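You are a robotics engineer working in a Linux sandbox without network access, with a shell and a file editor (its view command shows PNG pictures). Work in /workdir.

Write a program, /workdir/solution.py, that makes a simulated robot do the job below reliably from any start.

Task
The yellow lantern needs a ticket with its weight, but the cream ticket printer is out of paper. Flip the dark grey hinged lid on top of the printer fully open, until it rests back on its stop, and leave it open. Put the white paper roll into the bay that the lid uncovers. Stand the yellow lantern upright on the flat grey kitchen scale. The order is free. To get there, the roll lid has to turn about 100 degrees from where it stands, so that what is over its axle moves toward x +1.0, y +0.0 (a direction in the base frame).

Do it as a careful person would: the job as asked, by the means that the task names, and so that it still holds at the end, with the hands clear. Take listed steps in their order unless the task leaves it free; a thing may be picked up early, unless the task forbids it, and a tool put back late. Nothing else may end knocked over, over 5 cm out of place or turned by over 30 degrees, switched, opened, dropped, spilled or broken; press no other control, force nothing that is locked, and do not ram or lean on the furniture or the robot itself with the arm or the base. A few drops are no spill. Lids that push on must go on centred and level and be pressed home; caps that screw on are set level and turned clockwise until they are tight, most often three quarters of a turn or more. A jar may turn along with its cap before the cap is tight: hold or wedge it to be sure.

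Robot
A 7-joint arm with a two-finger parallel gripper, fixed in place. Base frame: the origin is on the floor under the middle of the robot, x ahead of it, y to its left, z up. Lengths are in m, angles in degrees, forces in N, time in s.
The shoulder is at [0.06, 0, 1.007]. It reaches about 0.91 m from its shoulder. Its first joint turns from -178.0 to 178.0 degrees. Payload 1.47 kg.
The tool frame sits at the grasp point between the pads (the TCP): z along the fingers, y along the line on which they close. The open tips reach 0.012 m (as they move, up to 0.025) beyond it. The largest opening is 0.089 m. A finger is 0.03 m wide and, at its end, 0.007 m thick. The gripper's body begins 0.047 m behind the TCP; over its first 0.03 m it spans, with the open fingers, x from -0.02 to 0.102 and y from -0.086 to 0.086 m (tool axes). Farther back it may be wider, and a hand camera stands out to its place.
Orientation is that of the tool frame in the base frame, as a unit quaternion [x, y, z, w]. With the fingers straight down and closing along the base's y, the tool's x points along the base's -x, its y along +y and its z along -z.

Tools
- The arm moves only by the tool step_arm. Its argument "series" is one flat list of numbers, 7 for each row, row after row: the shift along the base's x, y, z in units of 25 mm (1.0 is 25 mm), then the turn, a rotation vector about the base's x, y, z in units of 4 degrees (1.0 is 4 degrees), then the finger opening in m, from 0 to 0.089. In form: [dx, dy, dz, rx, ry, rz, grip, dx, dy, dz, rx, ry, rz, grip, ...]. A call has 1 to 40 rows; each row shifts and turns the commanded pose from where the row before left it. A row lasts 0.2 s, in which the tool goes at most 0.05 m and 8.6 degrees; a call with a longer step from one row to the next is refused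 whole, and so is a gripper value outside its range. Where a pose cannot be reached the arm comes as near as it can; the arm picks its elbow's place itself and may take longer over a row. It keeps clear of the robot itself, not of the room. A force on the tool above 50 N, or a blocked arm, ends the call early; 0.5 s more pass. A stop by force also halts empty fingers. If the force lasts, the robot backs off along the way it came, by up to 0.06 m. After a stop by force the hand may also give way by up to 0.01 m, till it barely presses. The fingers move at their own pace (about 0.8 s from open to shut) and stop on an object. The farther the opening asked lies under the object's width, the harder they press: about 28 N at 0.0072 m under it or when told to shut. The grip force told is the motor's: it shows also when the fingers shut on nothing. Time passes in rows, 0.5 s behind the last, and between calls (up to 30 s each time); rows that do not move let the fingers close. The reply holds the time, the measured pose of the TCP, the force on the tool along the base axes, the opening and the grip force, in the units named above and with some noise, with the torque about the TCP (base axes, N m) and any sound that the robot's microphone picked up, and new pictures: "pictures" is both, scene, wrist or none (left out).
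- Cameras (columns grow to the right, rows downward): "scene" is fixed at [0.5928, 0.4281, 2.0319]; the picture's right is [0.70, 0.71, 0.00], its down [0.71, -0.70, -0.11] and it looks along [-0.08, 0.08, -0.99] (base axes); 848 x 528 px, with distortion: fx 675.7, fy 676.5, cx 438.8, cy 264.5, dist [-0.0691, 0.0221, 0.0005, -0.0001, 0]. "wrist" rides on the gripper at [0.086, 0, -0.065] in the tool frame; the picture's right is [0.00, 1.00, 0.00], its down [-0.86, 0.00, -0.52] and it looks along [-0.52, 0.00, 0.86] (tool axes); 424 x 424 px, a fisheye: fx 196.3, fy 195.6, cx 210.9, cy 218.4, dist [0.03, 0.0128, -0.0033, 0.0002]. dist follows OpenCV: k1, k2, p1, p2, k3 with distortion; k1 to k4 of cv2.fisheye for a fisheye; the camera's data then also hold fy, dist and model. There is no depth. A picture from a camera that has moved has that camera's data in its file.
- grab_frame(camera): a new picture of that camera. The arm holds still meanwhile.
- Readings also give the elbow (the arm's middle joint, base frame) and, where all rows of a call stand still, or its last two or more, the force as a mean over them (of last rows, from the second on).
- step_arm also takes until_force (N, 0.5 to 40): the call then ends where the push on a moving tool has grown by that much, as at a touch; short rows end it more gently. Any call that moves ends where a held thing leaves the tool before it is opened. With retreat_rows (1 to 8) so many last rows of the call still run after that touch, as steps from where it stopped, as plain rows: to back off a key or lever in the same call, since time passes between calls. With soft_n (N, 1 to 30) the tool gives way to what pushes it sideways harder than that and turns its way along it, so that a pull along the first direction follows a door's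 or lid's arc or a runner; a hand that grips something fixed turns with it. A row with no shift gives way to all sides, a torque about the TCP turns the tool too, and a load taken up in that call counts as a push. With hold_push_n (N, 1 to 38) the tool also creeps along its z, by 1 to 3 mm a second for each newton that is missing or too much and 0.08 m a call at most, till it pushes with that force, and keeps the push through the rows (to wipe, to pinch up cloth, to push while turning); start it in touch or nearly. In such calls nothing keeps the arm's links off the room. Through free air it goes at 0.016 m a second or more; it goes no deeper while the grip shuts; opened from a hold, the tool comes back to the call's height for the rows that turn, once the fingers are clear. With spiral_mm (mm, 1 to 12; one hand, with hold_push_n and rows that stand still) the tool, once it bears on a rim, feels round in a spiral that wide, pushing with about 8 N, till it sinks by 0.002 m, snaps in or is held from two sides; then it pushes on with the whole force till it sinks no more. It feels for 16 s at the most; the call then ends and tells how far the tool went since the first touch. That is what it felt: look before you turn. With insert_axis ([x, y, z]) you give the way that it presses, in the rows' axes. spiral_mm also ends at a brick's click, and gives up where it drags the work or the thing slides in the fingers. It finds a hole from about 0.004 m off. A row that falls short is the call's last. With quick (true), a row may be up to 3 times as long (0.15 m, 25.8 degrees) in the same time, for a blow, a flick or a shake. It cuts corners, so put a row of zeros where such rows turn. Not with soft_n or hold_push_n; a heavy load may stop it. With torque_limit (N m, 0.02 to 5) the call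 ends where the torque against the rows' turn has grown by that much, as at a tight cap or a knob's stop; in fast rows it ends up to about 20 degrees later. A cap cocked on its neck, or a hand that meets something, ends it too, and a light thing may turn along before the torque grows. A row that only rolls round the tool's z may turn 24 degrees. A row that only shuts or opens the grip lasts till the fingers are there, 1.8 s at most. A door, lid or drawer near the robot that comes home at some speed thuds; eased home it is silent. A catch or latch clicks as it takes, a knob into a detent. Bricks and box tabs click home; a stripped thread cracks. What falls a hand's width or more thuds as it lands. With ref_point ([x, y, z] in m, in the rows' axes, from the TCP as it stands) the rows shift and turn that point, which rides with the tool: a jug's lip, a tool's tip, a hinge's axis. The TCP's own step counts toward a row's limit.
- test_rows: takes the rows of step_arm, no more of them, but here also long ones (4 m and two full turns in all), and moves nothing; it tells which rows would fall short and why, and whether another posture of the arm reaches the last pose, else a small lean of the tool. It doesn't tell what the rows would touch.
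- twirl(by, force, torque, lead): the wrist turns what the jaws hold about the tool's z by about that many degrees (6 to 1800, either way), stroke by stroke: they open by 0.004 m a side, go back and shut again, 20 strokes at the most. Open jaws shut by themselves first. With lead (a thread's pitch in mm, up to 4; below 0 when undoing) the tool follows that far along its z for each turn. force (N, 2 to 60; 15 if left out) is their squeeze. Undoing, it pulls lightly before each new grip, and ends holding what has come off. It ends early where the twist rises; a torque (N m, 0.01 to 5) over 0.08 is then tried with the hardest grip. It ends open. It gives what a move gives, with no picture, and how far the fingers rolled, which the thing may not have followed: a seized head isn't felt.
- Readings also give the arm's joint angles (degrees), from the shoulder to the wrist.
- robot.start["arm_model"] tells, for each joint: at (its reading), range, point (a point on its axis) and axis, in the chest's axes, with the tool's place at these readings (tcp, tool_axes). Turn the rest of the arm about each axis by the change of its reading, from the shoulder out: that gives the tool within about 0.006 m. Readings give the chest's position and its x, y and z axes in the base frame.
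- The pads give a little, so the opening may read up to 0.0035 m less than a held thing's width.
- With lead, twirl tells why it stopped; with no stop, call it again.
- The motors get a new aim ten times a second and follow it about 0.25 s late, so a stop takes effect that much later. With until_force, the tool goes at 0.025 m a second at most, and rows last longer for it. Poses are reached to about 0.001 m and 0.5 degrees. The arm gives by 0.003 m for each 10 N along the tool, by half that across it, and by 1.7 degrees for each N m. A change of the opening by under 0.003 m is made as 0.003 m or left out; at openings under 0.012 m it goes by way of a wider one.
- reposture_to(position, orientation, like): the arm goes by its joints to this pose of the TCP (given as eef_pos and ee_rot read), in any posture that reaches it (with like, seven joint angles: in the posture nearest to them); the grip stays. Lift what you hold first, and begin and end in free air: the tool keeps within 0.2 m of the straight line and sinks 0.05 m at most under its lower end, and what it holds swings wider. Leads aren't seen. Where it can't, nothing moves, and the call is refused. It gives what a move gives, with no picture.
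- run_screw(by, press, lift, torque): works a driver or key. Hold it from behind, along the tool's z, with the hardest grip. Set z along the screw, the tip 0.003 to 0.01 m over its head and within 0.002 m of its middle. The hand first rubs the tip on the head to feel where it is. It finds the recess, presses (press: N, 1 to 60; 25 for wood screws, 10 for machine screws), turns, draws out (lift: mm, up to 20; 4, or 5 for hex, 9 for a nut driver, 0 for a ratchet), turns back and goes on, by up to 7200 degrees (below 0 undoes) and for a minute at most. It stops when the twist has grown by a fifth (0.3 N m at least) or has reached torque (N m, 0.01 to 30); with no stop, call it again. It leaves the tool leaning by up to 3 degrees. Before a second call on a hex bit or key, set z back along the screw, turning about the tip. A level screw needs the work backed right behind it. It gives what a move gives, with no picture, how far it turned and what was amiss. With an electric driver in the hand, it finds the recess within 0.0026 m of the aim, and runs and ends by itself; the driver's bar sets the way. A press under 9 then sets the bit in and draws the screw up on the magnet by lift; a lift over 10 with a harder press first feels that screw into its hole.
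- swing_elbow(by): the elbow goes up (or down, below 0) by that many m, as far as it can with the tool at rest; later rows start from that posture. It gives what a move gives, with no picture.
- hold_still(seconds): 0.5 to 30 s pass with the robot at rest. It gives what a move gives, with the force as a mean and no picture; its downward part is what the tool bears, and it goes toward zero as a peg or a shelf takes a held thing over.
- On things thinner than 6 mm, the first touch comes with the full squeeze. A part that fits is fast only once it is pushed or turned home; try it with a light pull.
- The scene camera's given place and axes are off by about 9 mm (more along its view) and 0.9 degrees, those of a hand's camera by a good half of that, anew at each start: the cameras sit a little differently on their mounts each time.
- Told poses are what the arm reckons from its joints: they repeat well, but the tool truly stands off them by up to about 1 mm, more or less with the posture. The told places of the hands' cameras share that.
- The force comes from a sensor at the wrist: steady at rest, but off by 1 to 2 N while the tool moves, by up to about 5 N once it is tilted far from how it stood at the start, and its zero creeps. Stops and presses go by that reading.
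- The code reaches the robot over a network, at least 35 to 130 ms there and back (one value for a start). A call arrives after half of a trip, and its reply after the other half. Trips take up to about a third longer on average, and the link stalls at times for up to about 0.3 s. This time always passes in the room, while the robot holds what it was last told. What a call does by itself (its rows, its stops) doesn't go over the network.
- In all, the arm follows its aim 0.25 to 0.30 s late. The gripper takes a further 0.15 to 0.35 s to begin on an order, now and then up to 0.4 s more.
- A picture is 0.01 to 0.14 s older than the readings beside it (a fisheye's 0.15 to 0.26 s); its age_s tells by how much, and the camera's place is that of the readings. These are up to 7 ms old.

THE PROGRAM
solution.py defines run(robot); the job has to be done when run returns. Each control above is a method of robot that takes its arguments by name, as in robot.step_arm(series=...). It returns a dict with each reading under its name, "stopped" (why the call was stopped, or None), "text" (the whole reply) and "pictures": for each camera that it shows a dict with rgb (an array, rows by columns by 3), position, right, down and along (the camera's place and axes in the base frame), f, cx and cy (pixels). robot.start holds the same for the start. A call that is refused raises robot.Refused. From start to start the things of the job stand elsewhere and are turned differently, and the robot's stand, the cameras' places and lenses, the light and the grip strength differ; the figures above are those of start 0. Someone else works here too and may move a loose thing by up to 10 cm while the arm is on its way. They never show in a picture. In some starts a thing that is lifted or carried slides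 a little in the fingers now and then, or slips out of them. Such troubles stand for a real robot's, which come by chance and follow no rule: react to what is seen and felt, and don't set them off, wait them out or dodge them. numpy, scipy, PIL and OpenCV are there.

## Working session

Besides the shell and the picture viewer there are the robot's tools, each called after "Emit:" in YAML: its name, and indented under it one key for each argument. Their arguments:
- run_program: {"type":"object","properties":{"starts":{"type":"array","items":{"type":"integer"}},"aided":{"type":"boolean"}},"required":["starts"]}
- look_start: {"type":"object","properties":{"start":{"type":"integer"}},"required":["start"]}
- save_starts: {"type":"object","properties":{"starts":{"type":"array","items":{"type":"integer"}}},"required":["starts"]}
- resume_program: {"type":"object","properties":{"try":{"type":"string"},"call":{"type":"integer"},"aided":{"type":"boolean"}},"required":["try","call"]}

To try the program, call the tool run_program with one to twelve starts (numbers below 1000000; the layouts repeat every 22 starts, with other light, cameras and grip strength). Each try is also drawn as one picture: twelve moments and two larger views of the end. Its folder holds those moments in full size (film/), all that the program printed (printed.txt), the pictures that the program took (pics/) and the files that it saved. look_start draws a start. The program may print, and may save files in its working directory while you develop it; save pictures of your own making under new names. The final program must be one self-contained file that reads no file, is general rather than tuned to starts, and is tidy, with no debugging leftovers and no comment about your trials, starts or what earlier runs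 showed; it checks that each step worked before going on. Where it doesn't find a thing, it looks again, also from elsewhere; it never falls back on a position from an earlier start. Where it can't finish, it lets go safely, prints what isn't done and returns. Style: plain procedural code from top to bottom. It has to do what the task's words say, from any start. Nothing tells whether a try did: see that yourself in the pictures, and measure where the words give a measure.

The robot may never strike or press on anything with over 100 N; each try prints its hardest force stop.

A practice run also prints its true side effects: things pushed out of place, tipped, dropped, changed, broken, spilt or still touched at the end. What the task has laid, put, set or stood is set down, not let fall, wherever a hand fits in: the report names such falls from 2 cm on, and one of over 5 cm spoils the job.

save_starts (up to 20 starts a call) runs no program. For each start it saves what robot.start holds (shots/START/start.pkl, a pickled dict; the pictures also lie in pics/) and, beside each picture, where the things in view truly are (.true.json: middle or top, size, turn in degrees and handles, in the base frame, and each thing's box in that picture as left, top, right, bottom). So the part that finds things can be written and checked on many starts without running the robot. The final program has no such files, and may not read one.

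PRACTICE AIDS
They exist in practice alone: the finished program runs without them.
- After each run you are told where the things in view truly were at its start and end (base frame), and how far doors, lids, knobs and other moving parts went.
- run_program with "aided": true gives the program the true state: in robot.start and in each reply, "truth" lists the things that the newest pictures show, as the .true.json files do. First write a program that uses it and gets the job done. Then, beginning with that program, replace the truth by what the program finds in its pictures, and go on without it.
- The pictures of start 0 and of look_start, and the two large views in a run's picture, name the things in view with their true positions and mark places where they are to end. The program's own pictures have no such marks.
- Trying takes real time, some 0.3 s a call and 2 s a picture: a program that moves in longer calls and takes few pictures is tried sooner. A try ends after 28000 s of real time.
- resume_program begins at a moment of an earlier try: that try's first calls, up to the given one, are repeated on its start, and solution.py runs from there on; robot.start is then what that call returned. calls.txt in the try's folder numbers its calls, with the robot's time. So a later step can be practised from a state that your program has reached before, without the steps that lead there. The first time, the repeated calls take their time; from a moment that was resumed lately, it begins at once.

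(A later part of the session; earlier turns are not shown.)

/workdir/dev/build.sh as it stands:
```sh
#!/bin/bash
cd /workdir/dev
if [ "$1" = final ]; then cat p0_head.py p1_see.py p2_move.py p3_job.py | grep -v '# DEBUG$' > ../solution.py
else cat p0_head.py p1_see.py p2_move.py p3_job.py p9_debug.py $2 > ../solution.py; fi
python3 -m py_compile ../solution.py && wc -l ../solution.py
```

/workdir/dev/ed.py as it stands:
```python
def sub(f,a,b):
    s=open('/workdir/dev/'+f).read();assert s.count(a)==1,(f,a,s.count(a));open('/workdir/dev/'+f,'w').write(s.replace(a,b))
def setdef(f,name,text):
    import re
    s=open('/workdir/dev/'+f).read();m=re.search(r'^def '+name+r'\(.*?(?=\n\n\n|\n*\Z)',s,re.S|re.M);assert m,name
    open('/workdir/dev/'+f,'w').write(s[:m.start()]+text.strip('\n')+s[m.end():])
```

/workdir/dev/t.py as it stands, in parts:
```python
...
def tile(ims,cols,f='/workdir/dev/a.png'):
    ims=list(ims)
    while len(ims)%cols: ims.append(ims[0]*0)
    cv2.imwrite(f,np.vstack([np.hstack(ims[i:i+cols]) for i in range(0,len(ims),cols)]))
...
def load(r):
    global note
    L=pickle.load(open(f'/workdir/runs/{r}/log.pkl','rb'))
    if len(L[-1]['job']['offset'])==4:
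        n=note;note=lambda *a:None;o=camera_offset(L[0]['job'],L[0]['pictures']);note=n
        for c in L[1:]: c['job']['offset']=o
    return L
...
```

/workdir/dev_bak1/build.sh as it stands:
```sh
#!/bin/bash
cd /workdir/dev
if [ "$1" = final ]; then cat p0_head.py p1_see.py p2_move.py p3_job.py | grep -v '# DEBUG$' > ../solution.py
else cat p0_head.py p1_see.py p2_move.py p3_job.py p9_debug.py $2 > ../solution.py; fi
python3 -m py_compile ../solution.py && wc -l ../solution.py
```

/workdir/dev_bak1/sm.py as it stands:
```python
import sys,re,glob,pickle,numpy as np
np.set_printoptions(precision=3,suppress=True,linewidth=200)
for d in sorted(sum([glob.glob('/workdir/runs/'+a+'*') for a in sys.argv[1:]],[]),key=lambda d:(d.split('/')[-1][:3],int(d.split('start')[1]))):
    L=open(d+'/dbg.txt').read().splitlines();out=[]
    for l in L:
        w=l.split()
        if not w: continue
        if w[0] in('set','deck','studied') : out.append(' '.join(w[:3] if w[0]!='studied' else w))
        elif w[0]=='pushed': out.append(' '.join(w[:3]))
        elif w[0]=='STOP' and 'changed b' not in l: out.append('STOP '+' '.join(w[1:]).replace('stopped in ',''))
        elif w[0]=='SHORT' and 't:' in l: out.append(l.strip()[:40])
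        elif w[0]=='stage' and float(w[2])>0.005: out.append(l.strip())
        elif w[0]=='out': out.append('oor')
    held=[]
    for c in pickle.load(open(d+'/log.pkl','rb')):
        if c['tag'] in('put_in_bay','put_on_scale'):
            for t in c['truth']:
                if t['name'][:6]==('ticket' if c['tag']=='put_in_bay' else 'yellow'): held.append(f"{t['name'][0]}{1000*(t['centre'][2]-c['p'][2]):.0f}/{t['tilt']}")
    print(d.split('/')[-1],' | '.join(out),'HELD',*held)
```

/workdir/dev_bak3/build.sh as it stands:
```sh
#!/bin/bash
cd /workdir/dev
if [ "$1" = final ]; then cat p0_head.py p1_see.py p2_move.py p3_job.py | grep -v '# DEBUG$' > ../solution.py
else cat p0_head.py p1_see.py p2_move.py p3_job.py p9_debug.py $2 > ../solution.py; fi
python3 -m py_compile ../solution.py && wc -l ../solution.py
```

Emit:
run_program:
  starts: [100,101,102,103,104,105,106,107,108,109,110]
  aided: false

```text
start 100: the program ran to its end; ended at 197 s after 105 calls; force stops 0; side effects: none; picture: runs/022_start100/film.png
truly, at the start (base frame, m): roll lid middle [0.793, -0.169, 0.99], turned to -0.0 degrees (shut 0.0, open 100.0); ticket paper roll middle [0.554, -0.109, 0.93], turned 163.0 degrees; yellow tealight lantern middle [0.629, 0.319, 0.967], turned 133.0 degrees; kitchen scale pan top [0.84, 0.178, 0.918], turned -135.0 degrees
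truly, at the end (base frame, m): roll lid middle [0.851, -0.228, 1.056], turned to 100.0 degrees (shut 0.0, open 100.0); ticket paper roll middle [0.799, -0.171, 0.942], turned 124.0 degrees; printer roll bay top [0.801, -0.171, 0.912], turned -135.0 degrees; yellow tealight lantern middle [0.841, 0.179, 0.985], turned 103.0 degrees; kitchen scale pan top [0.84, 0.178, 0.918], turned -135.0 degrees; clear key middle [0.704, -0.103, 0.992], slid to -0.0 (shut 0.0, open 0.003); print key middle [0.735, -0.071, 0.992], slid to -0.0 (shut 0.0, open 0.003); printer power switch middle [0.817, 0.01, 0.991], slid to 0.0 (shut 0.0, open 0.012); kitchen scale tare button middle [0.728, 0.213, 0.919], slid to -0.0 (shut 0.0, open 0.002); price ticket printer middle [0.787, -0.08, 1.017], turned -135.0 degrees; olive cockroach spray can middle [0.682, -0.265, 1.017], turned -135.0 degrees; kitchen scale middle [0.827, 0.191, 0.909], turned -135.0 degrees
truly, parts that move: roll lid turns from 0 (shut) to 100 (open) degrees: -0 at the start, -0 to 100 on the way, 100 at the end; clear key slides from 0 (shut) to 3 (open) mm: -0 at the start, -0 to -0 on the way, -0 at the end; print key slides from 0 (shut) to 3 (open) mm: -0 at the start, -0 to -0 on the way, -0 at the end; kitchen scale tare button slides from 0 (shut) to 2 (open) mm: -0 at the start, -0 to -0 on the way, -0 at the end; printer power switch slides from 0 (shut) to 12 (open) mm: 0 at the start, 0 to 0 on the way, 0 at the end; test box door turns from 0 (shut) to 115 (open) degrees: 0 at the start, 0 to 0 on the way, 0 at the end
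Done: the lantern upright on the scale
Done: the lid fully open
Done: the roll set down in the bay

start 101: the program ran to its end; ended at 166 s after 85 calls; force stops 0; side effects: none; picture: runs/022_start101/film.png
truly, at the start (base frame, m): roll lid middle [0.758, -0.134, 0.99], turned to -0.0 degrees (shut 0.0, open 100.0); ticket paper roll middle [0.527, 0.2, 0.93], turned -155.0 degrees; yellow tealight lantern middle [0.422, 0.118, 0.967], turned -5.0 degrees; kitchen scale pan top [0.805, 0.214, 0.918], turned -135.0 degrees
truly, at the end (base frame, m): roll lid middle [0.817, -0.193, 1.056], turned to 100.0 degrees (shut 0.0, open 100.0); ticket paper roll middle [0.763, -0.137, 0.942], turned 138.0 degrees; printer roll bay top [0.766, -0.137, 0.912], turned -135.0 degrees; yellow tealight lantern middle [0.803, 0.214, 0.985], turned -74.0 degrees; kitchen scale pan top [0.805, 0.214, 0.918], turned -135.0 degrees; clear key middle [0.669, -0.069, 0.992], slid to -0.0 (shut 0.0, open 0.003); print key middle [0.7, -0.037, 0.992], slid to -0.0 (shut 0.0, open 0.003); printer power switch middle [0.781, 0.045, 0.991], slid to 0.0 (shut 0.0, open 0.012); kitchen scale tare button middle [0.692, 0.248, 0.919], slid to -0.0 (shut 0.0, open 0.002); price ticket printer middle [0.752, -0.045, 1.017], turned -135.0 degrees; olive cockroach spray can middle [0.647, -0.23, 1.017], turned -135.0 degrees; kitchen scale middle [0.792, 0.226, 0.909], turned -135.0 degrees
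truly, parts that move: roll lid turns from 0 (shut) to 100 (open) degrees: -0 at the start, -0 to 100 on the way, 100 at the end; clear key slides from 0 (shut) to 3 (open) mm: -0 at the start, -0 to -0 on the way, -0 at the end; print key slides from 0 (shut) to 3 (open) mm: -0 at the start, -0 to -0 on the way, -0 at the end; kitchen scale tare button slides from 0 (shut) to 2 (open) mm: -0 at the start, -0 to -0 on the way, -0 at the end; printer power switch slides from 0 (shut) to 12 (open) mm: 0 at the start, 0 to 0 on the way, 0 at the end; test box door turns from 0 (shut) to 115 (open) degrees: 0 at the start, 0 to 0 on the way, 0 at the end
Done: the lantern upright on the scale
Done: the lid fully open
Done: the roll set down in the bay

start 102: the program ran to its end; ended at 171 s after 85 calls; force stops 0; side effects: none; picture: runs/022_start102/film.png
truly, at the start (base frame, m): roll lid middle [0.491, -0.631, 0.99], turned to -0.0 degrees (shut 0.0, open 100.0); ticket paper roll middle [0.355, -0.131, 0.93], turned -122.0 degrees; yellow tealight lantern middle [0.53, -0.277, 0.967], turned -77.0 degrees; kitchen scale pan top [0.77, -0.418, 0.918], turned -180.0 degrees
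truly, at the end (base frame, m): roll lid middle [0.492, -0.716, 1.056], turned to 100.0 degrees (shut 0.0, open 100.0); ticket paper roll middle [0.495, -0.637, 0.942], turned -117.0 degrees; printer roll bay top [0.496, -0.64, 0.912], turned -180.0 degrees; yellow tealight lantern middle [0.771, -0.418, 0.985], turned -121.0 degrees; kitchen scale pan top [0.77, -0.418, 0.918], turned -180.0 degrees; clear key middle [0.474, -0.523, 0.992], slid to -0.0 (shut 0.0, open 0.003); print key middle [0.519, -0.523, 0.992], slid to -0.0 (shut 0.0, open 0.003); printer power switch middle [0.634, -0.522, 0.991], slid to 0.0 (shut 0.0, open 0.012); kitchen scale tare button middle [0.715, -0.314, 0.919], slid to -0.0 (shut 0.0, open 0.002); price ticket printer middle [0.549, -0.565, 1.017], turned -180.0 degrees; olive cockroach spray can middle [0.345, -0.62, 1.017], turned -180.0 degrees; kitchen scale middle [0.77, -0.4, 0.909], turned -180.0 degrees
truly, parts that move: roll lid turns from 0 (shut) to 100 (open) degrees: -0 at the start, -0 to 100 on the way, 100 at the end; clear key slides from 0 (shut) to 3 (open) mm: -0 at the start, -0 to -0 on the way, -0 at the end; print key slides from 0 (shut) to 3 (open) mm: -0 at the start, -0 to -0 on the way, -0 at the end; printer power switch slides from 0 (shut) to 12 (open) mm: 0 at the start, 0 to 0 on the way, 0 at the end; kitchen scale tare button slides from 0 (shut) to 2 (open) mm: -0 at the start, -0 to -0 on the way, -0 at the end; test box door turns from 0 (shut) to 115 (open) degrees: 0 at the start, 0 to 0 on the way, 0 at the end
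Done: the lantern upright on the scale
Done: the lid fully open
Done: the roll set down in the bay

start 103: the program ran to its end; ended at 174 s after 92 calls; force stops 0; side effects: none; picture: runs/022_start103/film.png
truly, at the start (base frame, m): roll lid middle [0.793, -0.169, 0.99], turned to -0.0 degrees (shut 0.0, open 100.0); ticket paper roll middle [0.464, -0.069, 0.93], turned 133.0 degrees; yellow tealight lantern middle [0.573, 0.031, 0.967], turned -24.0 degrees; kitchen scale pan top [0.84, 0.178, 0.918], turned -135.0 degrees
truly, at the end (base frame, m): roll lid middle [0.855, -0.228, 1.056], turned to 100.0 degrees (shut 0.0, open 100.0); ticket paper roll middle [0.801, -0.172, 0.942], turned 139.0 degrees; yellow tealight lantern middle [0.841, 0.18, 0.985], turned 13.0 degrees; kitchen scale pan top [0.84, 0.178, 0.918], turned -135.0 degrees; clear key middle [0.706, -0.104, 0.992], slid to -0.0 (shut 0.0, open 0.003); print key middle [0.737, -0.072, 0.992], slid to -0.0 (shut 0.0, open 0.003); printer power switch middle [0.818, 0.01, 0.991], slid to 0.0 (shut 0.0, open 0.012); kitchen scale tare button middle [0.728, 0.213, 0.919], slid to -0.0 (shut 0.0, open 0.002); price ticket printer middle [0.788, -0.081, 1.017], turned -135.0 degrees; olive cockroach spray can middle [0.682, -0.265, 1.017], turned -135.0 degrees; kitchen scale middle [0.827, 0.191, 0.909], turned -135.0 degrees
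truly, parts that move: roll lid turns from 0 (shut) to 100 (open) degrees: -0 at the start, -0 to 100 on the way, 100 at the end; clear key slides from 0 (shut) to 3 (open) mm: -0 at the start, -0 to -0 on the way, -0 at the end; print key slides from 0 (shut) to 3 (open) mm: -0 at the start, -0 to -0 on the way, -0 at the end; kitchen scale tare button slides from 0 (shut) to 2 (open) mm: -0 at the start, -0 to -0 on the way, -0 at the end; printer power switch slides from 0 (shut) to 12 (open) mm: 0 at the start, 0 to 0 on the way, 0 at the end; test box door turns from 0 (shut) to 115 (open) degrees: 0 at the start, 0 to 0 on the way, 0 at the end
Done: the lantern upright on the scale
Done: the lid fully open
Done: the roll set down in the bay

start 104: the program ran to its end; ended at 166 s after 89 calls; force stops 0; side effects: none; picture: runs/022_start104/film.png
truly, at the start (base frame, m): roll lid middle [0.491, -0.631, 0.99], turned to -0.0 degrees (shut 0.0, open 100.0); ticket paper roll middle [0.529, -0.304, 0.93], turned -28.0 degrees; yellow tealight lantern middle [0.66, -0.152, 0.967], turned -91.0 degrees; kitchen scale pan top [0.77, -0.418, 0.918], turned 180.0 degrees
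truly, at the end (base frame, m): roll lid middle [0.491, -0.714, 1.056], turned to 100.0 degrees (shut 0.0, open 100.0); ticket paper roll middle [0.493, -0.637, 0.942], turned -81.0 degrees; yellow tealight lantern middle [0.77, -0.416, 0.985], turned -121.0 degrees; kitchen scale pan top [0.77, -0.418, 0.918], turned 180.0 degrees; clear key middle [0.475, -0.521, 0.992], slid to -0.0 (shut 0.0, open 0.003); print key middle [0.52, -0.521, 0.992], slid to -0.0 (shut 0.0, open 0.003); printer power switch middle [0.635, -0.521, 0.991], slid to 0.0 (shut 0.0, open 0.012); kitchen scale tare button middle [0.715, -0.314, 0.919], slid to -0.0 (shut 0.0, open 0.002); price ticket printer middle [0.55, -0.564, 1.017], turned -180.0 degrees; olive cockroach spray can middle [0.345, -0.62, 1.017], turned 180.0 degrees; kitchen scale middle [0.77, -0.4, 0.909], turned 180.0 degrees
truly, parts that move: roll lid turns from 0 (shut) to 100 (open) degrees: -0 at the start, -0 to 100 on the way, 100 at the end; clear key slides from 0 (shut) to 3 (open) mm: -0 at the start, -0 to -0 on the way, -0 at the end; print key slides from 0 (shut) to 3 (open) mm: -0 at the start, -0 to -0 on the way, -0 at the end; printer power switch slides from 0 (shut) to 12 (open) mm: 0 at the start, 0 to 0 on the way, 0 at the end; kitchen scale tare button slides from 0 (shut) to 2 (open) mm: -0 at the start, -0 to -0 on the way, -0 at the end; second ticket cabinet drawer slides from 0 (shut) to 475 (open) mm: 0 at the start, 0 to 0 on the way, 0 at the end; test box door turns from 0 (shut) to 115 (open) degrees: 0 at the start, 0 to 0 on the way, 0 at the end
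Done: the lantern upright on the scale
Done: the lid fully open
Done: the roll set down in the bay

start 105: the program ran to its end; ended at 176 s after 87 calls; force stops 0; side effects: none; picture: runs/022_start105/film.png
truly, at the start (base frame, m): roll lid middle [0.793, -0.169, 0.99], turned to -0.0 degrees (shut 0.0, open 100.0); ticket paper roll middle [0.336, 0.101, 0.93], turned 5.0 degrees; yellow tealight lantern middle [0.6, 0.122, 0.967], turned 55.0 degrees; kitchen scale pan top [0.84, 0.178, 0.918], turned -135.0 degrees
truly, at the end (base frame, m): roll lid middle [0.853, -0.227, 1.056], turned to 100.0 degrees (shut 0.0, open 100.0); ticket paper roll middle [0.797, -0.171, 0.942], turned 20.0 degrees; printer roll bay top [0.802, -0.171, 0.912], turned -135.0 degrees; yellow tealight lantern middle [0.84, 0.179, 0.985], turned 13.0 degrees; kitchen scale pan top [0.84, 0.178, 0.918], turned -135.0 degrees; clear key middle [0.705, -0.103, 0.992], slid to -0.0 (shut 0.0, open 0.003); print key middle [0.736, -0.071, 0.992], slid to -0.0 (shut 0.0, open 0.003); printer power switch middle [0.818, 0.01, 0.991], slid to 0.0 (shut 0.0, open 0.012); kitchen scale tare button middle [0.728, 0.213, 0.919], slid to -0.0 (shut 0.0, open 0.002); price ticket printer middle [0.788, -0.08, 1.017], turned -135.0 degrees; olive cockroach spray can middle [0.682, -0.265, 1.017], turned -135.0 degrees; kitchen scale middle [0.827, 0.191, 0.909], turned -135.0 degrees
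truly, parts that move: roll lid turns from 0 (shut) to 100 (open) degrees: -0 at the start, -0 to 100 on the way, 100 at the end; clear key slides from 0 (shut) to 3 (open) mm: -0 at the start, -0 to -0 on the way, -0 at the end; print key slides from 0 (shut) to 3 (open) mm: -0 at the start, -0 to -0 on the way, -0 at the end; kitchen scale tare button slides from 0 (shut) to 2 (open) mm: -0 at the start, -0 to -0 on the way, -0 at the end; printer power switch slides from 0 (shut) to 12 (open) mm: 0 at the start, 0 to 0 on the way, 0 at the end; test box door turns from 0 (shut) to 115 (open) degrees: 0 at the start, 0 to 0 on the way, 0 at the end
Done: the lantern upright on the scale
Done: the lid fully open
Done: the roll set down in the bay

start 106: the program ran to its end; ended at 167 s after 86 calls; force stops 0; side effects: none; picture: runs/022_start106/film.png
truly, at the start (base frame, m): roll lid middle [0.793, -0.169, 0.99], turned to -0.0 degrees (shut 0.0, open 100.0); ticket paper roll middle [0.484, 0.074, 0.93], turned -121.0 degrees; yellow tealight lantern middle [0.478, 0.228, 0.967], turned 73.0 degrees; kitchen scale pan top [0.84, 0.178, 0.918], turned -135.0 degrees; olive cockroach spray can middle [0.315, -0.382, 1.215], turned -153.0 degrees; solar wall light box middle [0.394, -0.377, 1.523], turned -135.0 degrees; olive cockroach spray can middle [0.324, -0.458, 1.215], turned -133.0 degrees; solar wall light box middle [0.255, -0.388, 1.523], turned -135.0 degrees
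truly, at the end (base frame, m): roll lid middle [0.852, -0.227, 1.056], turned to 100.0 degrees (shut 0.0, open 100.0); ticket paper roll middle [0.798, -0.169, 0.942], turned -156.0 degrees; yellow tealight lantern middle [0.841, 0.178, 0.985], turned 13.0 degrees; kitchen scale pan top [0.84, 0.178, 0.918], turned -135.0 degrees; clear key middle [0.704, -0.102, 0.992], slid to -0.0 (shut 0.0, open 0.003); print key middle [0.736, -0.07, 0.992], slid to -0.0 (shut 0.0, open 0.003); printer power switch middle [0.818, 0.011, 0.991], slid to 0.0 (shut 0.0, open 0.012); kitchen scale tare button middle [0.728, 0.213, 0.919], slid to -0.0 (shut 0.0, open 0.002); price ticket printer middle [0.787, -0.079, 1.017], turned -135.0 degrees; olive cockroach spray can middle [0.682, -0.265, 1.017], turned -135.0 degrees; kitchen scale middle [0.827, 0.191, 0.909], turned -135.0 degrees
truly, parts that move: roll lid turns from 0 (shut) to 100 (open) degrees: -0 at the start, -0 to 100 on the way, 100 at the end; clear key slides from 0 (shut) to 3 (open) mm: -0 at the start, -0 to -0 on the way, -0 at the end; print key slides from 0 (shut) to 3 (open) mm: -0 at the start, -0 to -0 on the way, -0 at the end; printer power switch slides from 0 (shut) to 12 (open) mm: 0 at the start, 0 to 0 on the way, 0 at the end; kitchen scale tare button slides from 0 (shut) to 2 (open) mm: -0 at the start, -0 to -0 on the way, -0 at the end; test box door turns from 0 (shut) to 115 (open) degrees: 0 at the start, 0 to 0 on the way, 0 at the end
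Done: the lantern upright on the scale
Done: the lid fully open
Done: the roll set down in the bay

start 107: the program ran to its end; ended at 177 s after 85 calls; force stops 0; side effects: none; picture: runs/022_start107/film.png
truly, at the start (base frame, m): roll lid middle [0.723, -0.098, 0.99], turned to -0.0 degrees (shut 0.0, open 100.0); ticket paper roll middle [0.404, 0.03, 0.93], turned 59.0 degrees; yellow tealight lantern middle [0.521, 0.397, 0.967], turned 160.0 degrees; kitchen scale pan top [0.769, 0.249, 0.918], turned -135.0 degrees; olive cockroach spray can middle [0.244, -0.312, 1.215], turned -153.0 degrees; olive cockroach spray can middle [0.4, -0.408, 1.215], turned -151.0 degrees; olive cockroach spray can middle [0.441, -0.449, 1.215], turned 178.0 degrees; olive cockroach spray can middle [0.253, -0.387, 1.215], turned -133.0 degrees; olive cockroach spray can middle [0.359, -0.448, 1.215], turned -124.0 degrees; olive cockroach spray can middle [0.612, -0.194, 1.017], turned -135.0 degrees; olive cockroach spray can middle [0.482, -0.49, 1.215], turned -145.0 degrees; olive cockroach spray can middle [0.262, -0.456, 1.215], turned -148.0 degrees; olive cockroach spray can middle [0.319, -0.488, 1.215], turned -137.0 degrees; solar wall light box middle [0.323, -0.306, 1.523], turned -135.0 degrees; solar wall light box middle [0.363, -0.342, 1.523], turned -134.0 degrees; clear key middle [0.632, -0.031, 0.992], slid to -0.0 (shut 0.0, open 0.003)
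truly, at the end (base frame, m): roll lid middle [0.782, -0.157, 1.056], turned to 100.0 degrees (shut 0.0, open 100.0); ticket paper roll middle [0.73, -0.102, 0.942], turned 80.0 degrees; yellow tealight lantern middle [0.771, 0.251, 0.985], turned 110.0 degrees; kitchen scale pan top [0.769, 0.249, 0.918], turned -135.0 degrees; clear key middle [0.634, -0.033, 0.992], slid to -0.0 (shut 0.0, open 0.003); print key middle [0.665, -0.001, 0.992], slid to -0.0 (shut 0.0, open 0.003); printer power switch middle [0.746, 0.08, 0.991], slid to 0.0 (shut 0.0, open 0.012); kitchen scale tare button middle [0.657, 0.284, 0.919], slid to -0.0 (shut 0.0, open 0.002); price ticket printer middle [0.717, -0.01, 1.017], turned -135.0 degrees; olive cockroach spray can middle [0.612, -0.194, 1.017], turned -135.0 degrees; kitchen scale middle [0.757, 0.262, 0.909], turned -135.0 degrees
truly, parts that move: roll lid turns from 0 (shut) to 100 (open) degrees: -0 at the start, -0 to 100 on the way, 100 at the end; clear key slides from 0 (shut) to 3 (open) mm: -0 at the start, -0 to -0 on the way, -0 at the end; print key slides from 0 (shut) to 3 (open) mm: -0 at the start, -0 to -0 on the way, -0 at the end; kitchen scale tare button slides from 0 (shut) to 2 (open) mm: -0 at the start, -0 to -0 on the way, -0 at the end; printer power switch slides from 0 (shut) to 12 (open) mm: 0 at the start, 0 to 0 on the way, 0 at the end; test box door turns from 0 (shut) to 115 (open) degrees: 0 at the start, 0 to 0 on the way, 0 at the end
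Done: the lantern upright on the scale
Done: the lid fully open
Done: the roll set down in the bay

start 108: the program ran to its end; ended at 175 s after 88 calls; force stops 0; side effects: none; picture: runs/022_start108/film.png
truly, at the start (base frame, m): roll lid middle [0.793, -0.169, 0.99], turned to -0.0 degrees (shut 0.0, open 100.0); ticket paper roll middle [0.492, -0.088, 0.93], turned -36.0 degrees; yellow tealight lantern middle [0.455, 0.035, 0.967], turned -10.0 degrees; kitchen scale pan top [0.84, 0.178, 0.918], turned -135.0 degrees; clear key middle [0.703, -0.101, 0.992], slid to -0.0 (shut 0.0, open 0.003); print key middle [0.735, -0.07, 0.992], slid to -0.0 (shut 0.0, open 0.003)
truly, at the end (base frame, m): roll lid middle [0.854, -0.227, 1.056], turned to 100.0 degrees (shut 0.0, open 100.0); ticket paper roll middle [0.797, -0.172, 0.942], turned -57.0 degrees; yellow tealight lantern middle [0.839, 0.182, 0.985], turned -76.0 degrees; kitchen scale pan top [0.84, 0.178, 0.918], turned -135.0 degrees; clear key middle [0.706, -0.103, 0.992], slid to -0.0 (shut 0.0, open 0.003); print key middle [0.737, -0.071, 0.992], slid to -0.0 (shut 0.0, open 0.003); printer power switch middle [0.818, 0.01, 0.991], slid to 0.0 (shut 0.0, open 0.012); kitchen scale tare button middle [0.728, 0.213, 0.919], slid to -0.0 (shut 0.0, open 0.002); price ticket printer middle [0.789, -0.08, 1.017], turned -135.0 degrees; olive cockroach spray can middle [0.682, -0.265, 1.017], turned -135.0 degrees; kitchen scale middle [0.827, 0.191, 0.909], turned -135.0 degrees; top ticket cabinet drawer middle [0.655, 0.123, 0.779], slid to 0.0 (shut 0.0, open 0.475)
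truly, parts that move: roll lid turns from 0 (shut) to 100 (open) degrees: -0 at the start, -0 to 100 on the way, 100 at the end; clear key slides from 0 (shut) to 3 (open) mm: -0 at the start, -0 to -0 on the way, -0 at the end; print key slides from 0 (shut) to 3 (open) mm: -0 at the start, -0 to -0 on the way, -0 at the end; kitchen scale tare button slides from 0 (shut) to 2 (open) mm: -0 at the start, -0 to -0 on the way, -0 at the end; printer power switch slides from 0 (shut) to 12 (open) mm: -0 at the start, -0 to -0 on the way, 0 at the end; top ticket cabinet drawer slides from 0 (shut) to 475 (open) mm: 0 at the start, 0 to 0 on the way, 0 at the end; second ticket cabinet drawer slides from 0 (shut) to 475 (open) mm: 0 at the start, 0 to 0 on the way, 0 at the end; test box door turns from 0 (shut) to 115 (open) degrees: 0 at the start, 0 to 0 on the way, 0 at the end
Done: the lantern upright on the scale
Done: the lid fully open
Done: the roll set down in the bay

start 109: the program ran to its end; ended at 179 s after 87 calls; force stops 0; side effects: none; picture: runs/022_start109/film.png
truly, at the start (base frame, m): roll lid middle [0.793, -0.169, 0.99], turned to -0.0 degrees (shut 0.0, open 100.0); ticket paper roll middle [0.343, 0.083, 0.93], turned -104.0 degrees; yellow tealight lantern middle [0.527, -0.019, 0.967], turned 47.0 degrees; kitchen scale pan top [0.84, 0.178, 0.918], turned -135.0 degrees; olive cockroach spray can middle [0.315, -0.382, 1.215], turned -153.0 degrees; clear key middle [0.703, -0.101, 0.992], slid to -0.0 (shut 0.0, open 0.003); print key middle [0.735, -0.07, 0.992], slid to -0.0 (shut 0.0, open 0.003); olive cockroach spray can middle [0.324, -0.458, 1.215], turned -133.0 degrees; olive cockroach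 spray can middle [0.682, -0.265, 1.017], turned -135.0 degrees; solar wall light box middle [0.394, -0.377, 1.523], turned -135.0 degrees
truly, at the end (base frame, m): roll lid middle [0.851, -0.228, 1.056], turned to 100.0 degrees (shut 0.0, open 100.0); ticket paper roll middle [0.798, -0.17, 0.942], turned -85.0 degrees; printer roll bay top [0.801, -0.172, 0.912], turned -135.0 degrees; yellow tealight lantern middle [0.842, 0.175, 0.985], turned 103.0 degrees; kitchen scale pan top [0.84, 0.178, 0.918], turned -135.0 degrees; clear key middle [0.703, -0.104, 0.992], slid to -0.0 (shut 0.0, open 0.003); print key middle [0.735, -0.072, 0.992], slid to -0.0 (shut 0.0, open 0.003); printer power switch middle [0.816, 0.009, 0.991], slid to 0.0 (shut 0.0, open 0.012); kitchen scale tare button middle [0.728, 0.213, 0.919], slid to -0.0 (shut 0.0, open 0.002); price ticket printer middle [0.786, -0.081, 1.017], turned -135.0 degrees; olive cockroach spray can middle [0.682, -0.265, 1.017], turned -135.0 degrees; kitchen scale middle [0.827, 0.191, 0.909], turned -135.0 degrees
truly, parts that move: roll lid turns from 0 (shut) to 100 (open) degrees: -0 at the start, -0 to 100 on the way, 100 at the end; clear key slides from 0 (shut) to 3 (open) mm: -0 at the start, -0 to -0 on the way, -0 at the end; print key slides from 0 (shut) to 3 (open) mm: -0 at the start, -0 to -0 on the way, -0 at the end; kitchen scale tare button slides from 0 (shut) to 2 (open) mm: -0 at the start, -0 to -0 on the way, -0 at the end; printer power switch slides from 0 (shut) to 12 (open) mm: 0 at the start, 0 to 0 on the way, 0 at the end; test box door turns from 0 (shut) to 115 (open) degrees: 0 at the start, 0 to 0 on the way, 0 at the end
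Done: the lantern upright on the scale
Done: the lid fully open
Done: the roll set down in the bay

start 110: the program ran to its end; ended at 166 s after 86 calls; force stops 0; side effects: none; picture: runs/022_start110/film.png
truly, at the start (base frame, m): roll lid middle [0.681, 0.441, 0.99], turned to -0.0 degrees (shut 0.0, open 100.0); ticket paper roll middle [0.308, 0.287, 0.93], turned 64.0 degrees; yellow tealight lantern middle [0.253, 0.567, 0.967], turned 79.0 degrees; kitchen scale pan top [0.468, 0.72, 0.918], turned -90.0 degrees; olive cockroach spray can middle [0.493, -0.048, 1.215], turned -108.0 degrees; clear key middle [0.569, 0.425, 0.992], slid to -0.0 (shut 0.0, open 0.003); print key middle [0.569, 0.47, 0.992], slid to -0.0 (shut 0.0, open 0.003); olive cockroach spray can middle [0.67, 0.295, 1.017], turned -90.0 degrees; olive cockroach spray can middle [0.553, -0.095, 1.215], turned -88.0 degrees
truly, at the end (base frame, m): roll lid middle [0.765, 0.442, 1.056], turned to 100.0 degrees (shut 0.0, open 100.0); ticket paper roll middle [0.687, 0.443, 0.942], turned 65.0 degrees; yellow tealight lantern middle [0.468, 0.722, 0.985], turned 61.0 degrees; kitchen scale pan top [0.468, 0.72, 0.918], turned -90.0 degrees; clear key middle [0.572, 0.425, 0.992], slid to -0.0 (shut 0.0, open 0.003); print key middle [0.572, 0.47, 0.992], slid to -0.0 (shut 0.0, open 0.003); printer power switch middle [0.571, 0.585, 0.991], slid to 0.0 (shut 0.0, open 0.012); kitchen scale tare button middle [0.364, 0.665, 0.919], slid to -0.0 (shut 0.0, open 0.002); price ticket printer middle [0.614, 0.5, 1.017], turned -90.0 degrees; olive cockroach spray can middle [0.67, 0.295, 1.017], turned -90.0 degrees; kitchen scale middle [0.45,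 0.72, 0.909], turned -90.0 degrees
truly, parts that move: roll lid turns from 0 (shut) to 100 (open) degrees: -0 at the start, -0 to 100 on the way, 100 at the end; clear key slides from 0 (shut) to 3 (open) mm: -0 at the start, -0 to -0 on the way, -0 at the end; print key slides from 0 (shut) to 3 (open) mm: -0 at the start, -0 to -0 on the way, -0 at the end; printer power switch slides from 0 (shut) to 12 (open) mm: 0 at the start, 0 to 0 on the way, 0 at the end; kitchen scale tare button slides from 0 (shut) to 2 (open) mm: -0 at the start, -0 to -0 on the way, -0 at the end; test box door turns from 0 (shut) to 115 (open) degrees: 0 at the start, 0 to 0 on the way, 0 at the end
Done: the lantern upright on the scale
Done: the lid fully open
Done: the roll set down in the bay
```

```bash
cd /workdir
python3 dev/sm.py 022 | cut -c1-420; python3 - <<'E'
import glob,re,numpy as np
# weakest detection margins
P=[];S=[];R=[];La=[];Li=[]
for f in sorted(glob.glob('/workdir/runs/022*/dbg.txt')):
    for l in open(f):
        w=l.split()
        if w[0]=='printer': P.append((float(w[1])+float(w[2]),float(w[1]),f[-11:-8]))
        if w[0]=='scale': S.append((float(w[2]),float(w[1]),f[-11:-8]))
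        if w[0]=='roll': R.append((float(w[2])+float(w[3]),float(w[1]),f[-11:-8]))
        if w[0]=='lantern': La.append((float(w[1]),f[-11:-8]))
        if w[0]=='offset': Li.append((float(w[-1]),f[-11:-8]))
print('printer',[(round(a,2),b,c) for a,b,c in sorted(P)[:10]]);print('scale',sorted(S)[:8]);print('roll',[(round(a,2),b,c) for a,b,c in sorted(R)[:10]]);print('lantern',sorted(La)[-8:]);print('cal',sorted(Li))
E
```

```text
022_start100 set down -0.0001 | deck -0.0034 | pushed True 99.7748 | hold 0.0029 0.7681 | STOP 122.4 row 7: the held thing left the tool; the commande [0.7, -0.1, 0.6] 0.0516 0.0 [-0.2966 -0.067 0.0958] | set down 0.0042 HELD
022_start101 set down 0.0005 | deck -0.0042 | pushed True 100.1465 | set down -0.0004 HELD
022_start102 set down -0.0002 | deck -0.0031 | pushed True 99.5955 | hold 0.0003 0.6271 | set down 0.0001 HELD
022_start103 stage 1 0.0776 | set down 0.0009 | deck -0.004 | pushed True 100.0228 | set down -0.0001 HELD
022_start104 stage 0 0.0667 | set down 0.0033 | deck -0.0033 | pushed True 100.2614 | set down 0.0011 HELD
022_start105 set down 0.0005 | deck -0.0034 | pushed True 100.3506 | hold 0.0027 0.5217 | set down -0.0005 HELD
022_start106 set down 0.0 | deck -0.0045 | pushed True 99.2096 | set down -0.0006 HELD
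022_start107 set down 0.0 | still 0.4192 | deck -0.0016 | pushed True 98.5246 | set down 0.0014 HELD
022_start108 set down 0.0085 | deck -0.0037 | pushed True 99.7758 | set down 0.0117 HELD
022_start109 set down 0.0083 | deck -0.0034 | pushed True 99.5265 | hold 0.0066 0.5526 | set down 0.0007 HELD
022_start110 set down 0.001 | deck -0.003 | pushed True 99.7851 | set down 0.0003 HELD
printer [(1.36, 0.7262, '110'), (1.42, 0.8028, '105'), (1.44, 0.8217, '108'), (1.44, 0.8018, '106'), (1.46, 0.8114, '107'), (1.47, 0.8318, '104'), (1.47, 0.8193, '103'), (1.48, 0.8349, '102'), (1.48, 0.8333, '101'), (1.48, 0.8003, '109')]
scale [(0.7799, 0.8627, '107'), (0.8242, 0.8558, '105'), (0.8571, 0.8607, '102'), (0.858, 0.8385, '110'), (0.8631, 0.8581, '106'), (0.865, 0.869, '104'), (0.875, 0.86, '108'), (0.8758, 0.8706, '103')]
roll [(1.35, 0.0, '105'), (1.5, 0.0, '108'), (1.51, 0.0, '105'), (1.56, 0.0, '109'), (1.57, 0.0, '102'), (1.62, 0.0, '105'), (1.63, 0.0, '103'), (1.64, 0.0, '100'), (1.64, 0.0, '102'), (1.65, 0.0, '103')]
lantern [(1.1835, '100'), (1.2738, '104'), (1.367, '106'), (1.5436, '108'), (1.7483, '101'), (1.9367, '104'), (1.9902, '100'), (2.0101, '107')]
cal [(-0.7249, '102'), (-0.711, '107'), (-0.6841, '104'), (-0.6729, '109'), (-0.6664, '106'), (-0.6419, '100'), (-0.6401, '110'), (-0.6392, '103'), (-0.6346, '105'), (-0.6078, '108'), (-0.5647, '101')]
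```

```bash
cd /workdir && grep -n "printer \|^[0-9]" runs/022_start110/dbg.txt | cut -c1-110 | head -8; grep -A14 "pick_up t 1[01]" runs/022_start105/dbg.txt | cut -c1-150 | head -40; cd dev; cat > h3.py <<'E'
from t import *
note=lambda *a:None
L=load('022_start105')
ims=[]
for i,c in enumerate(L[1:],1):
    if c['tag'] in('pick_up','bring_to_printer') and i>12:
        ims.append(cv2.resize(np.ascontiguousarray(c['rgb'][:,:,::-1]),None,fx=0.9,fy=0.9))
tile(ims[:6],3)
E
python3 h3.py
```

```text
1:   printer 0.8535 0.8594
3:1 survey t 10.2 [-0.4 -0.   0.3] 55 25 [49, -12, 6, 101, 2, 66, -1] 0.0887 0.0 []
4:   printer 0.8451 0.963
5:2 survey t 12.4 [-0.401  0.001  0.301] 57 25 [49, -8, 7, 96, 1, 66, -1] 0.0887 0.0 []
9:3 pick_up t 17.1 [-0.499  0.119  0.19 ] 79 43 [58, -4, 12, 121, 17, 22, -21] 0.0887 0.1 []
12:4 pick_up t 20.2 [-0.497  0.118  0.155] 80 43 [59, -2, 12, 124, 22, 16, -27] 0.0887 0.0 []
15:5 pick_up t 23.2 [-0.497  0.117  0.12 ] 80 43 [60, 0, 13, 127, 27, 11, -32] 0.0887 0.1 []
18:6 pick_up t 26.3 [-0.497  0.117  0.085] 80 43 [60, 4, 14, 128, 34, 6, -39] 0.0887 0.0 []
16 pick_up t 108.6 [-0.582 -0.133  0.16 ] -13 35 [-1, -46, 36, 140, -10, 77, 86] 0.0888 0.1 []
   roll 0.0 0.9538 0.75 [ 0.     -0.0008  0.0009]
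   stage 0 0.0045
17 pick_up t 111.7 [-0.578 -0.134  0.125] -14 35 [-2, -46, 37, 144, -10, 72, 89] 0.0888 0.1 []
   roll 0.0 0.9357 0.6806 [-0.0004  0.0005  0.0005]
   stage 1 0.002
18 pick_up t 114.7 [-0.576 -0.135  0.09 ] -14 35 [-2, -45, 39, 149, -9, 67, 92] 0.0888 0.0 []
   roll 0.0 0.9045 0.6104 [-0.0008  0.0004 -0.0004]
   stage 2 0.0
19 pick_up t 117.8 [-0.576 -0.135  0.055] -14 35 [-2, -43, 42, 153, -9, 62, 96] 0.0888 0.0 []
   roll 0.0 0.7681 0.5865 [ 0.0005  0.0001 -0.0007]
   stage 3 0.002
20 bring_to_printer t 121.4 [-0.576 -0.136  0.095] -14 35 [-2, -45, 39, 149, -9, 68, 92] 0.064 27.6 []
   hold 0.0027 0.5217
   path 0.04 0.0
21 bring_to_printer t 129.5 [-0.28   0.088  0.095] 15 35 [-23, 20, 37, 102, -50, 45, 72] 0.064 28.1 []
   printer 0.8028 0.6212
   hold 0.0024 0.9714
22 put_in_bay t 135.8 [-0.06   0.004  0.179] 0 35 [-24, 42, 31, 54, -48, 65, 53] 0.064 28.1 []
   still there [ 0.0006  0.0012  0.     -0.7403] 0.618
   STOP 143.6 stopped in row 16: the force on the tool changed by as much  [-0.8, -0.5, -0.8] 0.064 28.2 [-0.0595  0.004   0.0675]
   SHORT [-0.0003 -0.0005  0.0095] 
   STOP 144.9 stopped in row 3: the force on the tool changed by as much a [-0.8, -0.6, -0.8] 0.064 27.6 [-0.0595  0.004   0.0675]
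   SHORT [0.     0.     0.0095] 
```

View /workdir/dev/a.png

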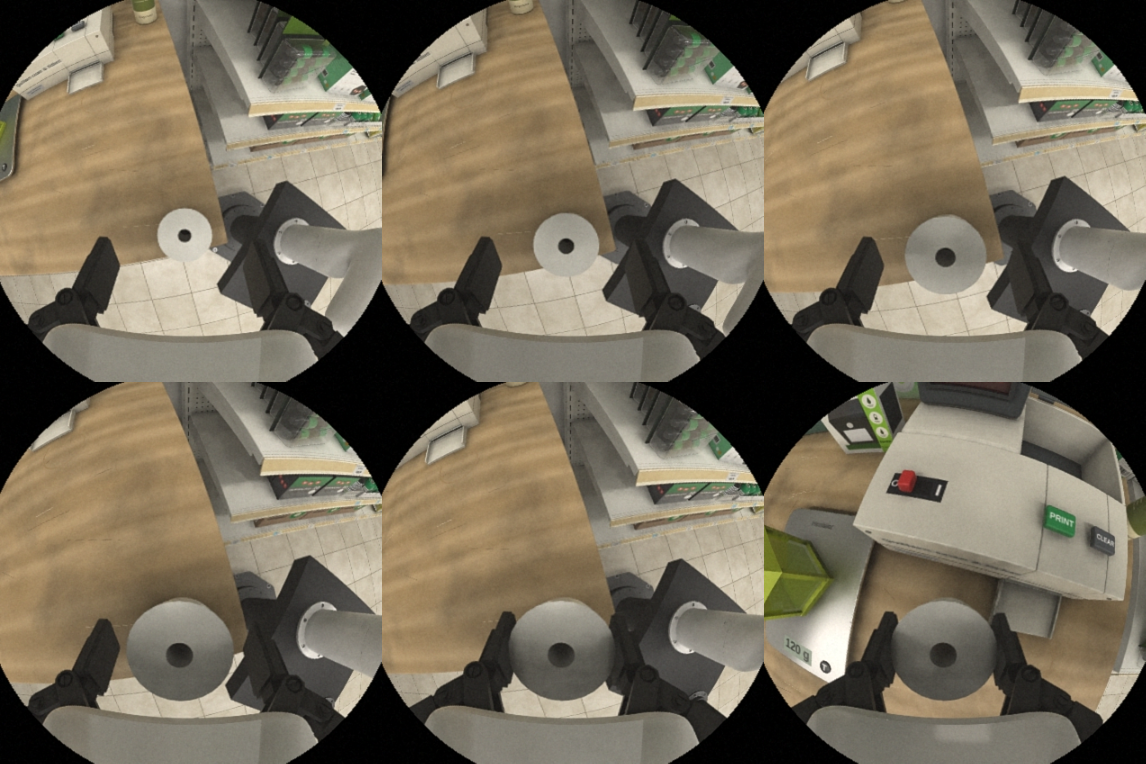

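```bash
cd /workdir/dev && ./build.sh final && cd .. && sed -n 1,85p solution.py; grep -n "note(\|record(\|hook(\|LOG\|DEBUG\|truth\|open(\|pickle" solution.py; tail -32 solution.py; python3 - <<'E'
import re
s=open('/workdir/solution.py').read()
print('triple blank',len(re.findall(r'\n\n\n\n',s)),'ends',repr(s[-20:]))
print([m for m in re.findall(r'#.*',s) if not m.startswith('# ---')][18:])
E
```

```text
1243 ../solution.py
"""Stands the lantern on the scale, flips the printer's lid open and puts the paper roll into its bay.

A frame is (x, y, z, yaw). A tool pose is (x, y, z, heading, tilt): the fingers lean by tilt from straight down
toward heading and close along a level line. Lengths are in m, angles in degrees.
"""
import itertools

import cv2
import numpy as np
from scipy.linalg import block_diag
from scipy.optimize import least_squares, minimize
from scipy.spatial.transform import Rotation

COUNTER_Z = 0.9
WIDE_OPEN = 0.089
ARM_LENGTH = 0.643                      # from the shoulder to the wrist, just short of full stretch
STAGES = (0.105, 0.07, 0.035, 0.0)      # heights over a grasp at which the hand looks again on its way down

# The outline of an open finger and its link as the wrist camera sees it, in the tool's axes.
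FINGER_OUTLINE = 0.001 * np.array([
    [-14.0, 43.9, -23.7], [-13.2, 43.5, 9.5], [12.2, 43.8, 10.2], [14.6, 46.1, 10.6], [14.8, 51.2, 10.3],
    [12.6, 54.6, -27.3], [14.6, 57.6, -29.6], [16.2, 58.3, -35.0], [10.6, 61.8, -35.7], [8.2, 74.4, -45.4]])

# The printer's frame lies on the counter under the middle of the hinge, x to the back and y to the left.
HINGE = np.array([0.0, 0.0, 0.089])
DECK_Z = 0.085
TAB_WIDTH = 0.045
LID_STOP = 100.0
BAY = np.array([-0.0636, 0.002, 0.012])
BAY_FLOOR = (-0.085, -0.015, -0.052, 0.052, 0.012, 0.012)      # the part that shows from the front
LID = ((-0.12, 0.0015, -0.0605, 0.0605, 0.087, 0.092), (-0.1385, -0.1165, -0.022, 0.022, 0.092, 0.099))
DECK_MIDDLE = np.array([-0.172, 0.0545, 0.0])
CONTROLS = ((-0.1885, -0.17, 0.015, 0.0405, 0.085, 0.092), (-0.1885, -0.17, -0.0315, -0.005, 0.085, 0.092),
            (-0.1895, -0.17, 0.1155, 0.1585, 0.083, 0.085))

LANTERN_WIDTH, EAVES_Z, LANTERN_MIDDLE = 0.074, 0.079, 0.055
EAVES_SPOT = (0.0, 0.0, 0.008)          # where in the tool's axes the eaves are held, the ring clear of the palm
ROLL_WIDTH, ROLL_HEIGHT, ROLL_GRASP_Z = 0.064, 0.06, 0.056
ROLL_LOAD = (0.028, 0.044)              # the held roll as a ball: its depth under the tool and its radius
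SCALE_HALF = np.array([0.11, 0.085])
PAN = np.array([0.018, 0.0, 0.018])

# A pattern is its extent, its height, the weights of the colour channels and rounded patches (x, y, half sides,
# rounding) with their colours. A colour is (light, brown, green) against the pattern's ground.
DECK_PATTERN = ((-0.042, 0.075, -0.112, 0.115), 0.089, (1.0, 0.7, 0.7), (
    ((-0.007, -0.027, 0.009, 0.013, 0.0), (-0.45, -1.0, 0.8)),      # print key
    ((-0.007, -0.0725, 0.009, 0.013, 0.0), (-0.5, -0.15, 0.0)),     # clear key
    ((-0.008, 0.082, 0.009, 0.021, 0.0), (-0.6, 0.0, 0.0)),         # switch
    ((-0.008, 0.089, 0.007, 0.007, 0.0), (-0.5, 1.2, -0.5)),        # its slider
    ((0.11, -0.055, 0.061, 0.061, 0.0), (-0.55, -0.15, 0.0))))      # lid or bay
SCALE_PATTERN = ((-0.125, 0.125, -0.1, 0.1), 0.016, (0.2, 1.0, 0.0), (
    ((0.0, 0.0, 0.11, 0.085, 0.02), (0.0, -0.33, 0.0)),))           # grey on wood
ROLL_END_PATTERN = ((-0.018, 0.018, -0.018, 0.018), 0.06, (1.0, 1.0, 1.0), (
    ((0.0, 0.0, 0.007, 0.007, 0.007), (-0.6, 0.0, 0.0)),))          # dark core in white paper
ROLL_SIDE_PATTERN = ((-0.045, 0.045, -0.045, 0.045), 0.032, (0.2, 1.0, 0.0), (
    ((0.0, 0.0, 0.031, 0.032, 0.0), (0.1, -0.3, 0.0)),))            # white on wood
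DARKER, GREYER, WHITER = (1.0, 0.0, 0.0), (0.0, 1.0, 0.0), (-0.5, 1.0, 0.0)
FAN = np.array([np.cos(np.arange(48) * np.pi / 24.0), np.sin(np.arange(48) * np.pi / 24.0)])

# Places (x, y, z, tilt) from which the wrist camera looks over the counter, in the printer's frame.
LOOKOUTS = ((-0.40, 0.0, 0.30, 25.0), (-0.50, -0.09, 0.27, 15.0), (-0.42, 0.17, 0.27, 35.0), (-0.29, -0.08, 0.27, 25.0))

# Poses in the printer's frame from which the wrist camera looks at its deck.
PRINTER_VIEWS = ((-0.21, 0.0, 0.2, 5.0, 45.0), (-0.25, 0.02, 0.23, 10.0, 42.0), (-0.3, 0.0, 0.28, 20.0, 35.0))

# The roll's way (x, y, heading) to the bay: beside the ticket tray, between the keys and the switch, behind the keys.
WAY_TO_BAY = ((-0.285, 0.085, 15.0), (-0.205, 0.079, 12.0), (-0.134, 0.078, 8.0), (-0.13, 0.002, 4.0),
              (-0.0655, 0.002, 0.0))
WAY_Z = 0.18
FREE_PLACE = (-0.44, -0.02, 0.0)        # the open middle of the counter

# Boxes (low corner, high corner) that the hand keeps away from, in the printer's frame.
OBSTACLES = np.array([
    [[-0.62, -0.20, -1.0], [0.30, 1.50, 0.0]],       # counter
    [[-0.22, -0.062, 0.0], [0.0, 0.178, 0.097]],     # printer
    [[-0.275, -0.04, 0.0], [-0.22, 0.04, 0.02]],     # its ticket tray
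    [[-0.075, 0.07, 0.0], [-0.02, 0.175, 0.235]],    # its scanner
    [[-0.107, -0.176, 0.0], [0.08, -0.12, 0.235]],   # spray can and twine
    [[-0.09, 0.21, 0.0], [0.30, 0.34, 0.14]],        # cartons
    [[-0.37, -1.50, -1.0], [0.30, -0.375, 1.0]],     # shelf unit
])


# ---------------------------------------------------------------- geometry

        job["roll set down"] = retake_roll(job, roll, others) if in_bay else fetch_roll(job, roll, others)
        if not job["roll set down"]:
            give_up_hold(job)


# ---------------------------------------------------------------- the job

def run(robot):
    job = {"robot": robot, "grip": WIDE_OPEN, "printer": None, "scale": None, "lantern": None, "roll": None,
           "stop felt": False, "tab doubted": False, "roll set down": False,
           "tries": {"lantern": 8, "lid": 9, "roll": 14, "bay": 3},
           "shoulder": np.array(robot.start["chest position"]) + robot.start["arm_model"]["point"][1]}
    take_readings(job, robot.start)
    aim_where_it_is(job)
    lantern_done = lid_done = roll_done = False
    try:
        if find_room(job):
            get_ready(job)
            if survey(job, lambda view: update_printer(job, view)) is not None:
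                job["room"] = job["printer"]
            for _ in range(2):      # the second round only looks, unless something has come undone
                lantern_done = stand_lantern(job)
                lid_done = open_lid(job)
                roll_done = lid_done and load_roll(job)
            go_to_main_lookout(job)
    except robot.Refused as refusal:
        print("The robot refused a move:", refusal)
        give_up_hold(job)

    for done, step in ((lantern_done, "the lantern upright on the scale"), (lid_done, "the lid fully open"),
                       (roll_done, "the roll set down in the bay")):
        print("Done:" if done else "Not done:", step)
triple blank 0 ends ' "Not done:", step)\n'
["# Poses in the printer's frame from which the wrist camera looks at its deck.", "# The roll's way (x, y, heading) to the bay: beside the ticket tray, between the keys and the switch, behind the keys.", '# the open middle of the counter', "# Boxes (low corner, high corner) that the hand keeps away from, in the printer's frame.", '# counter', '# printer', '# its ticket tray', '# its scanner', '# spray can and twine', '# cartons', '# shelf unit', "# the gripper's body", "# the fingers' lowest corner", '# the second round only looks, unless something has come undone']
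```

```bash
cd /workdir/dev && python3 - <<'E'
from ed import *
H='p0_head.py'
sub(H,'''# The printer's frame lies on the counter under the middle of the hinge, x to the back and y to the left.
''','''# The printer's frame lies on the counter under the middle of the hinge, x to the back and y to the left.
# Its parts are boxes (x from, x to, y from, y to, z from, z to): the lid with its tab, two keys and a switch.
''')
sub(H,'''DARKER, GREYER, WHITER =''','''
# Weights of the colour channels whose sum rises from a thing to what is around it; directions all round a picture.
DARKER, GREYER, WHITER =''')
E
./build.sh final; cp ../solution.py /workdir/dev/final_v1.py; md5sum ../solution.py
```

```text
1246 ../solution.py
e1fa54b20855fba363a335d7d5a482f8  ../solution.py
```

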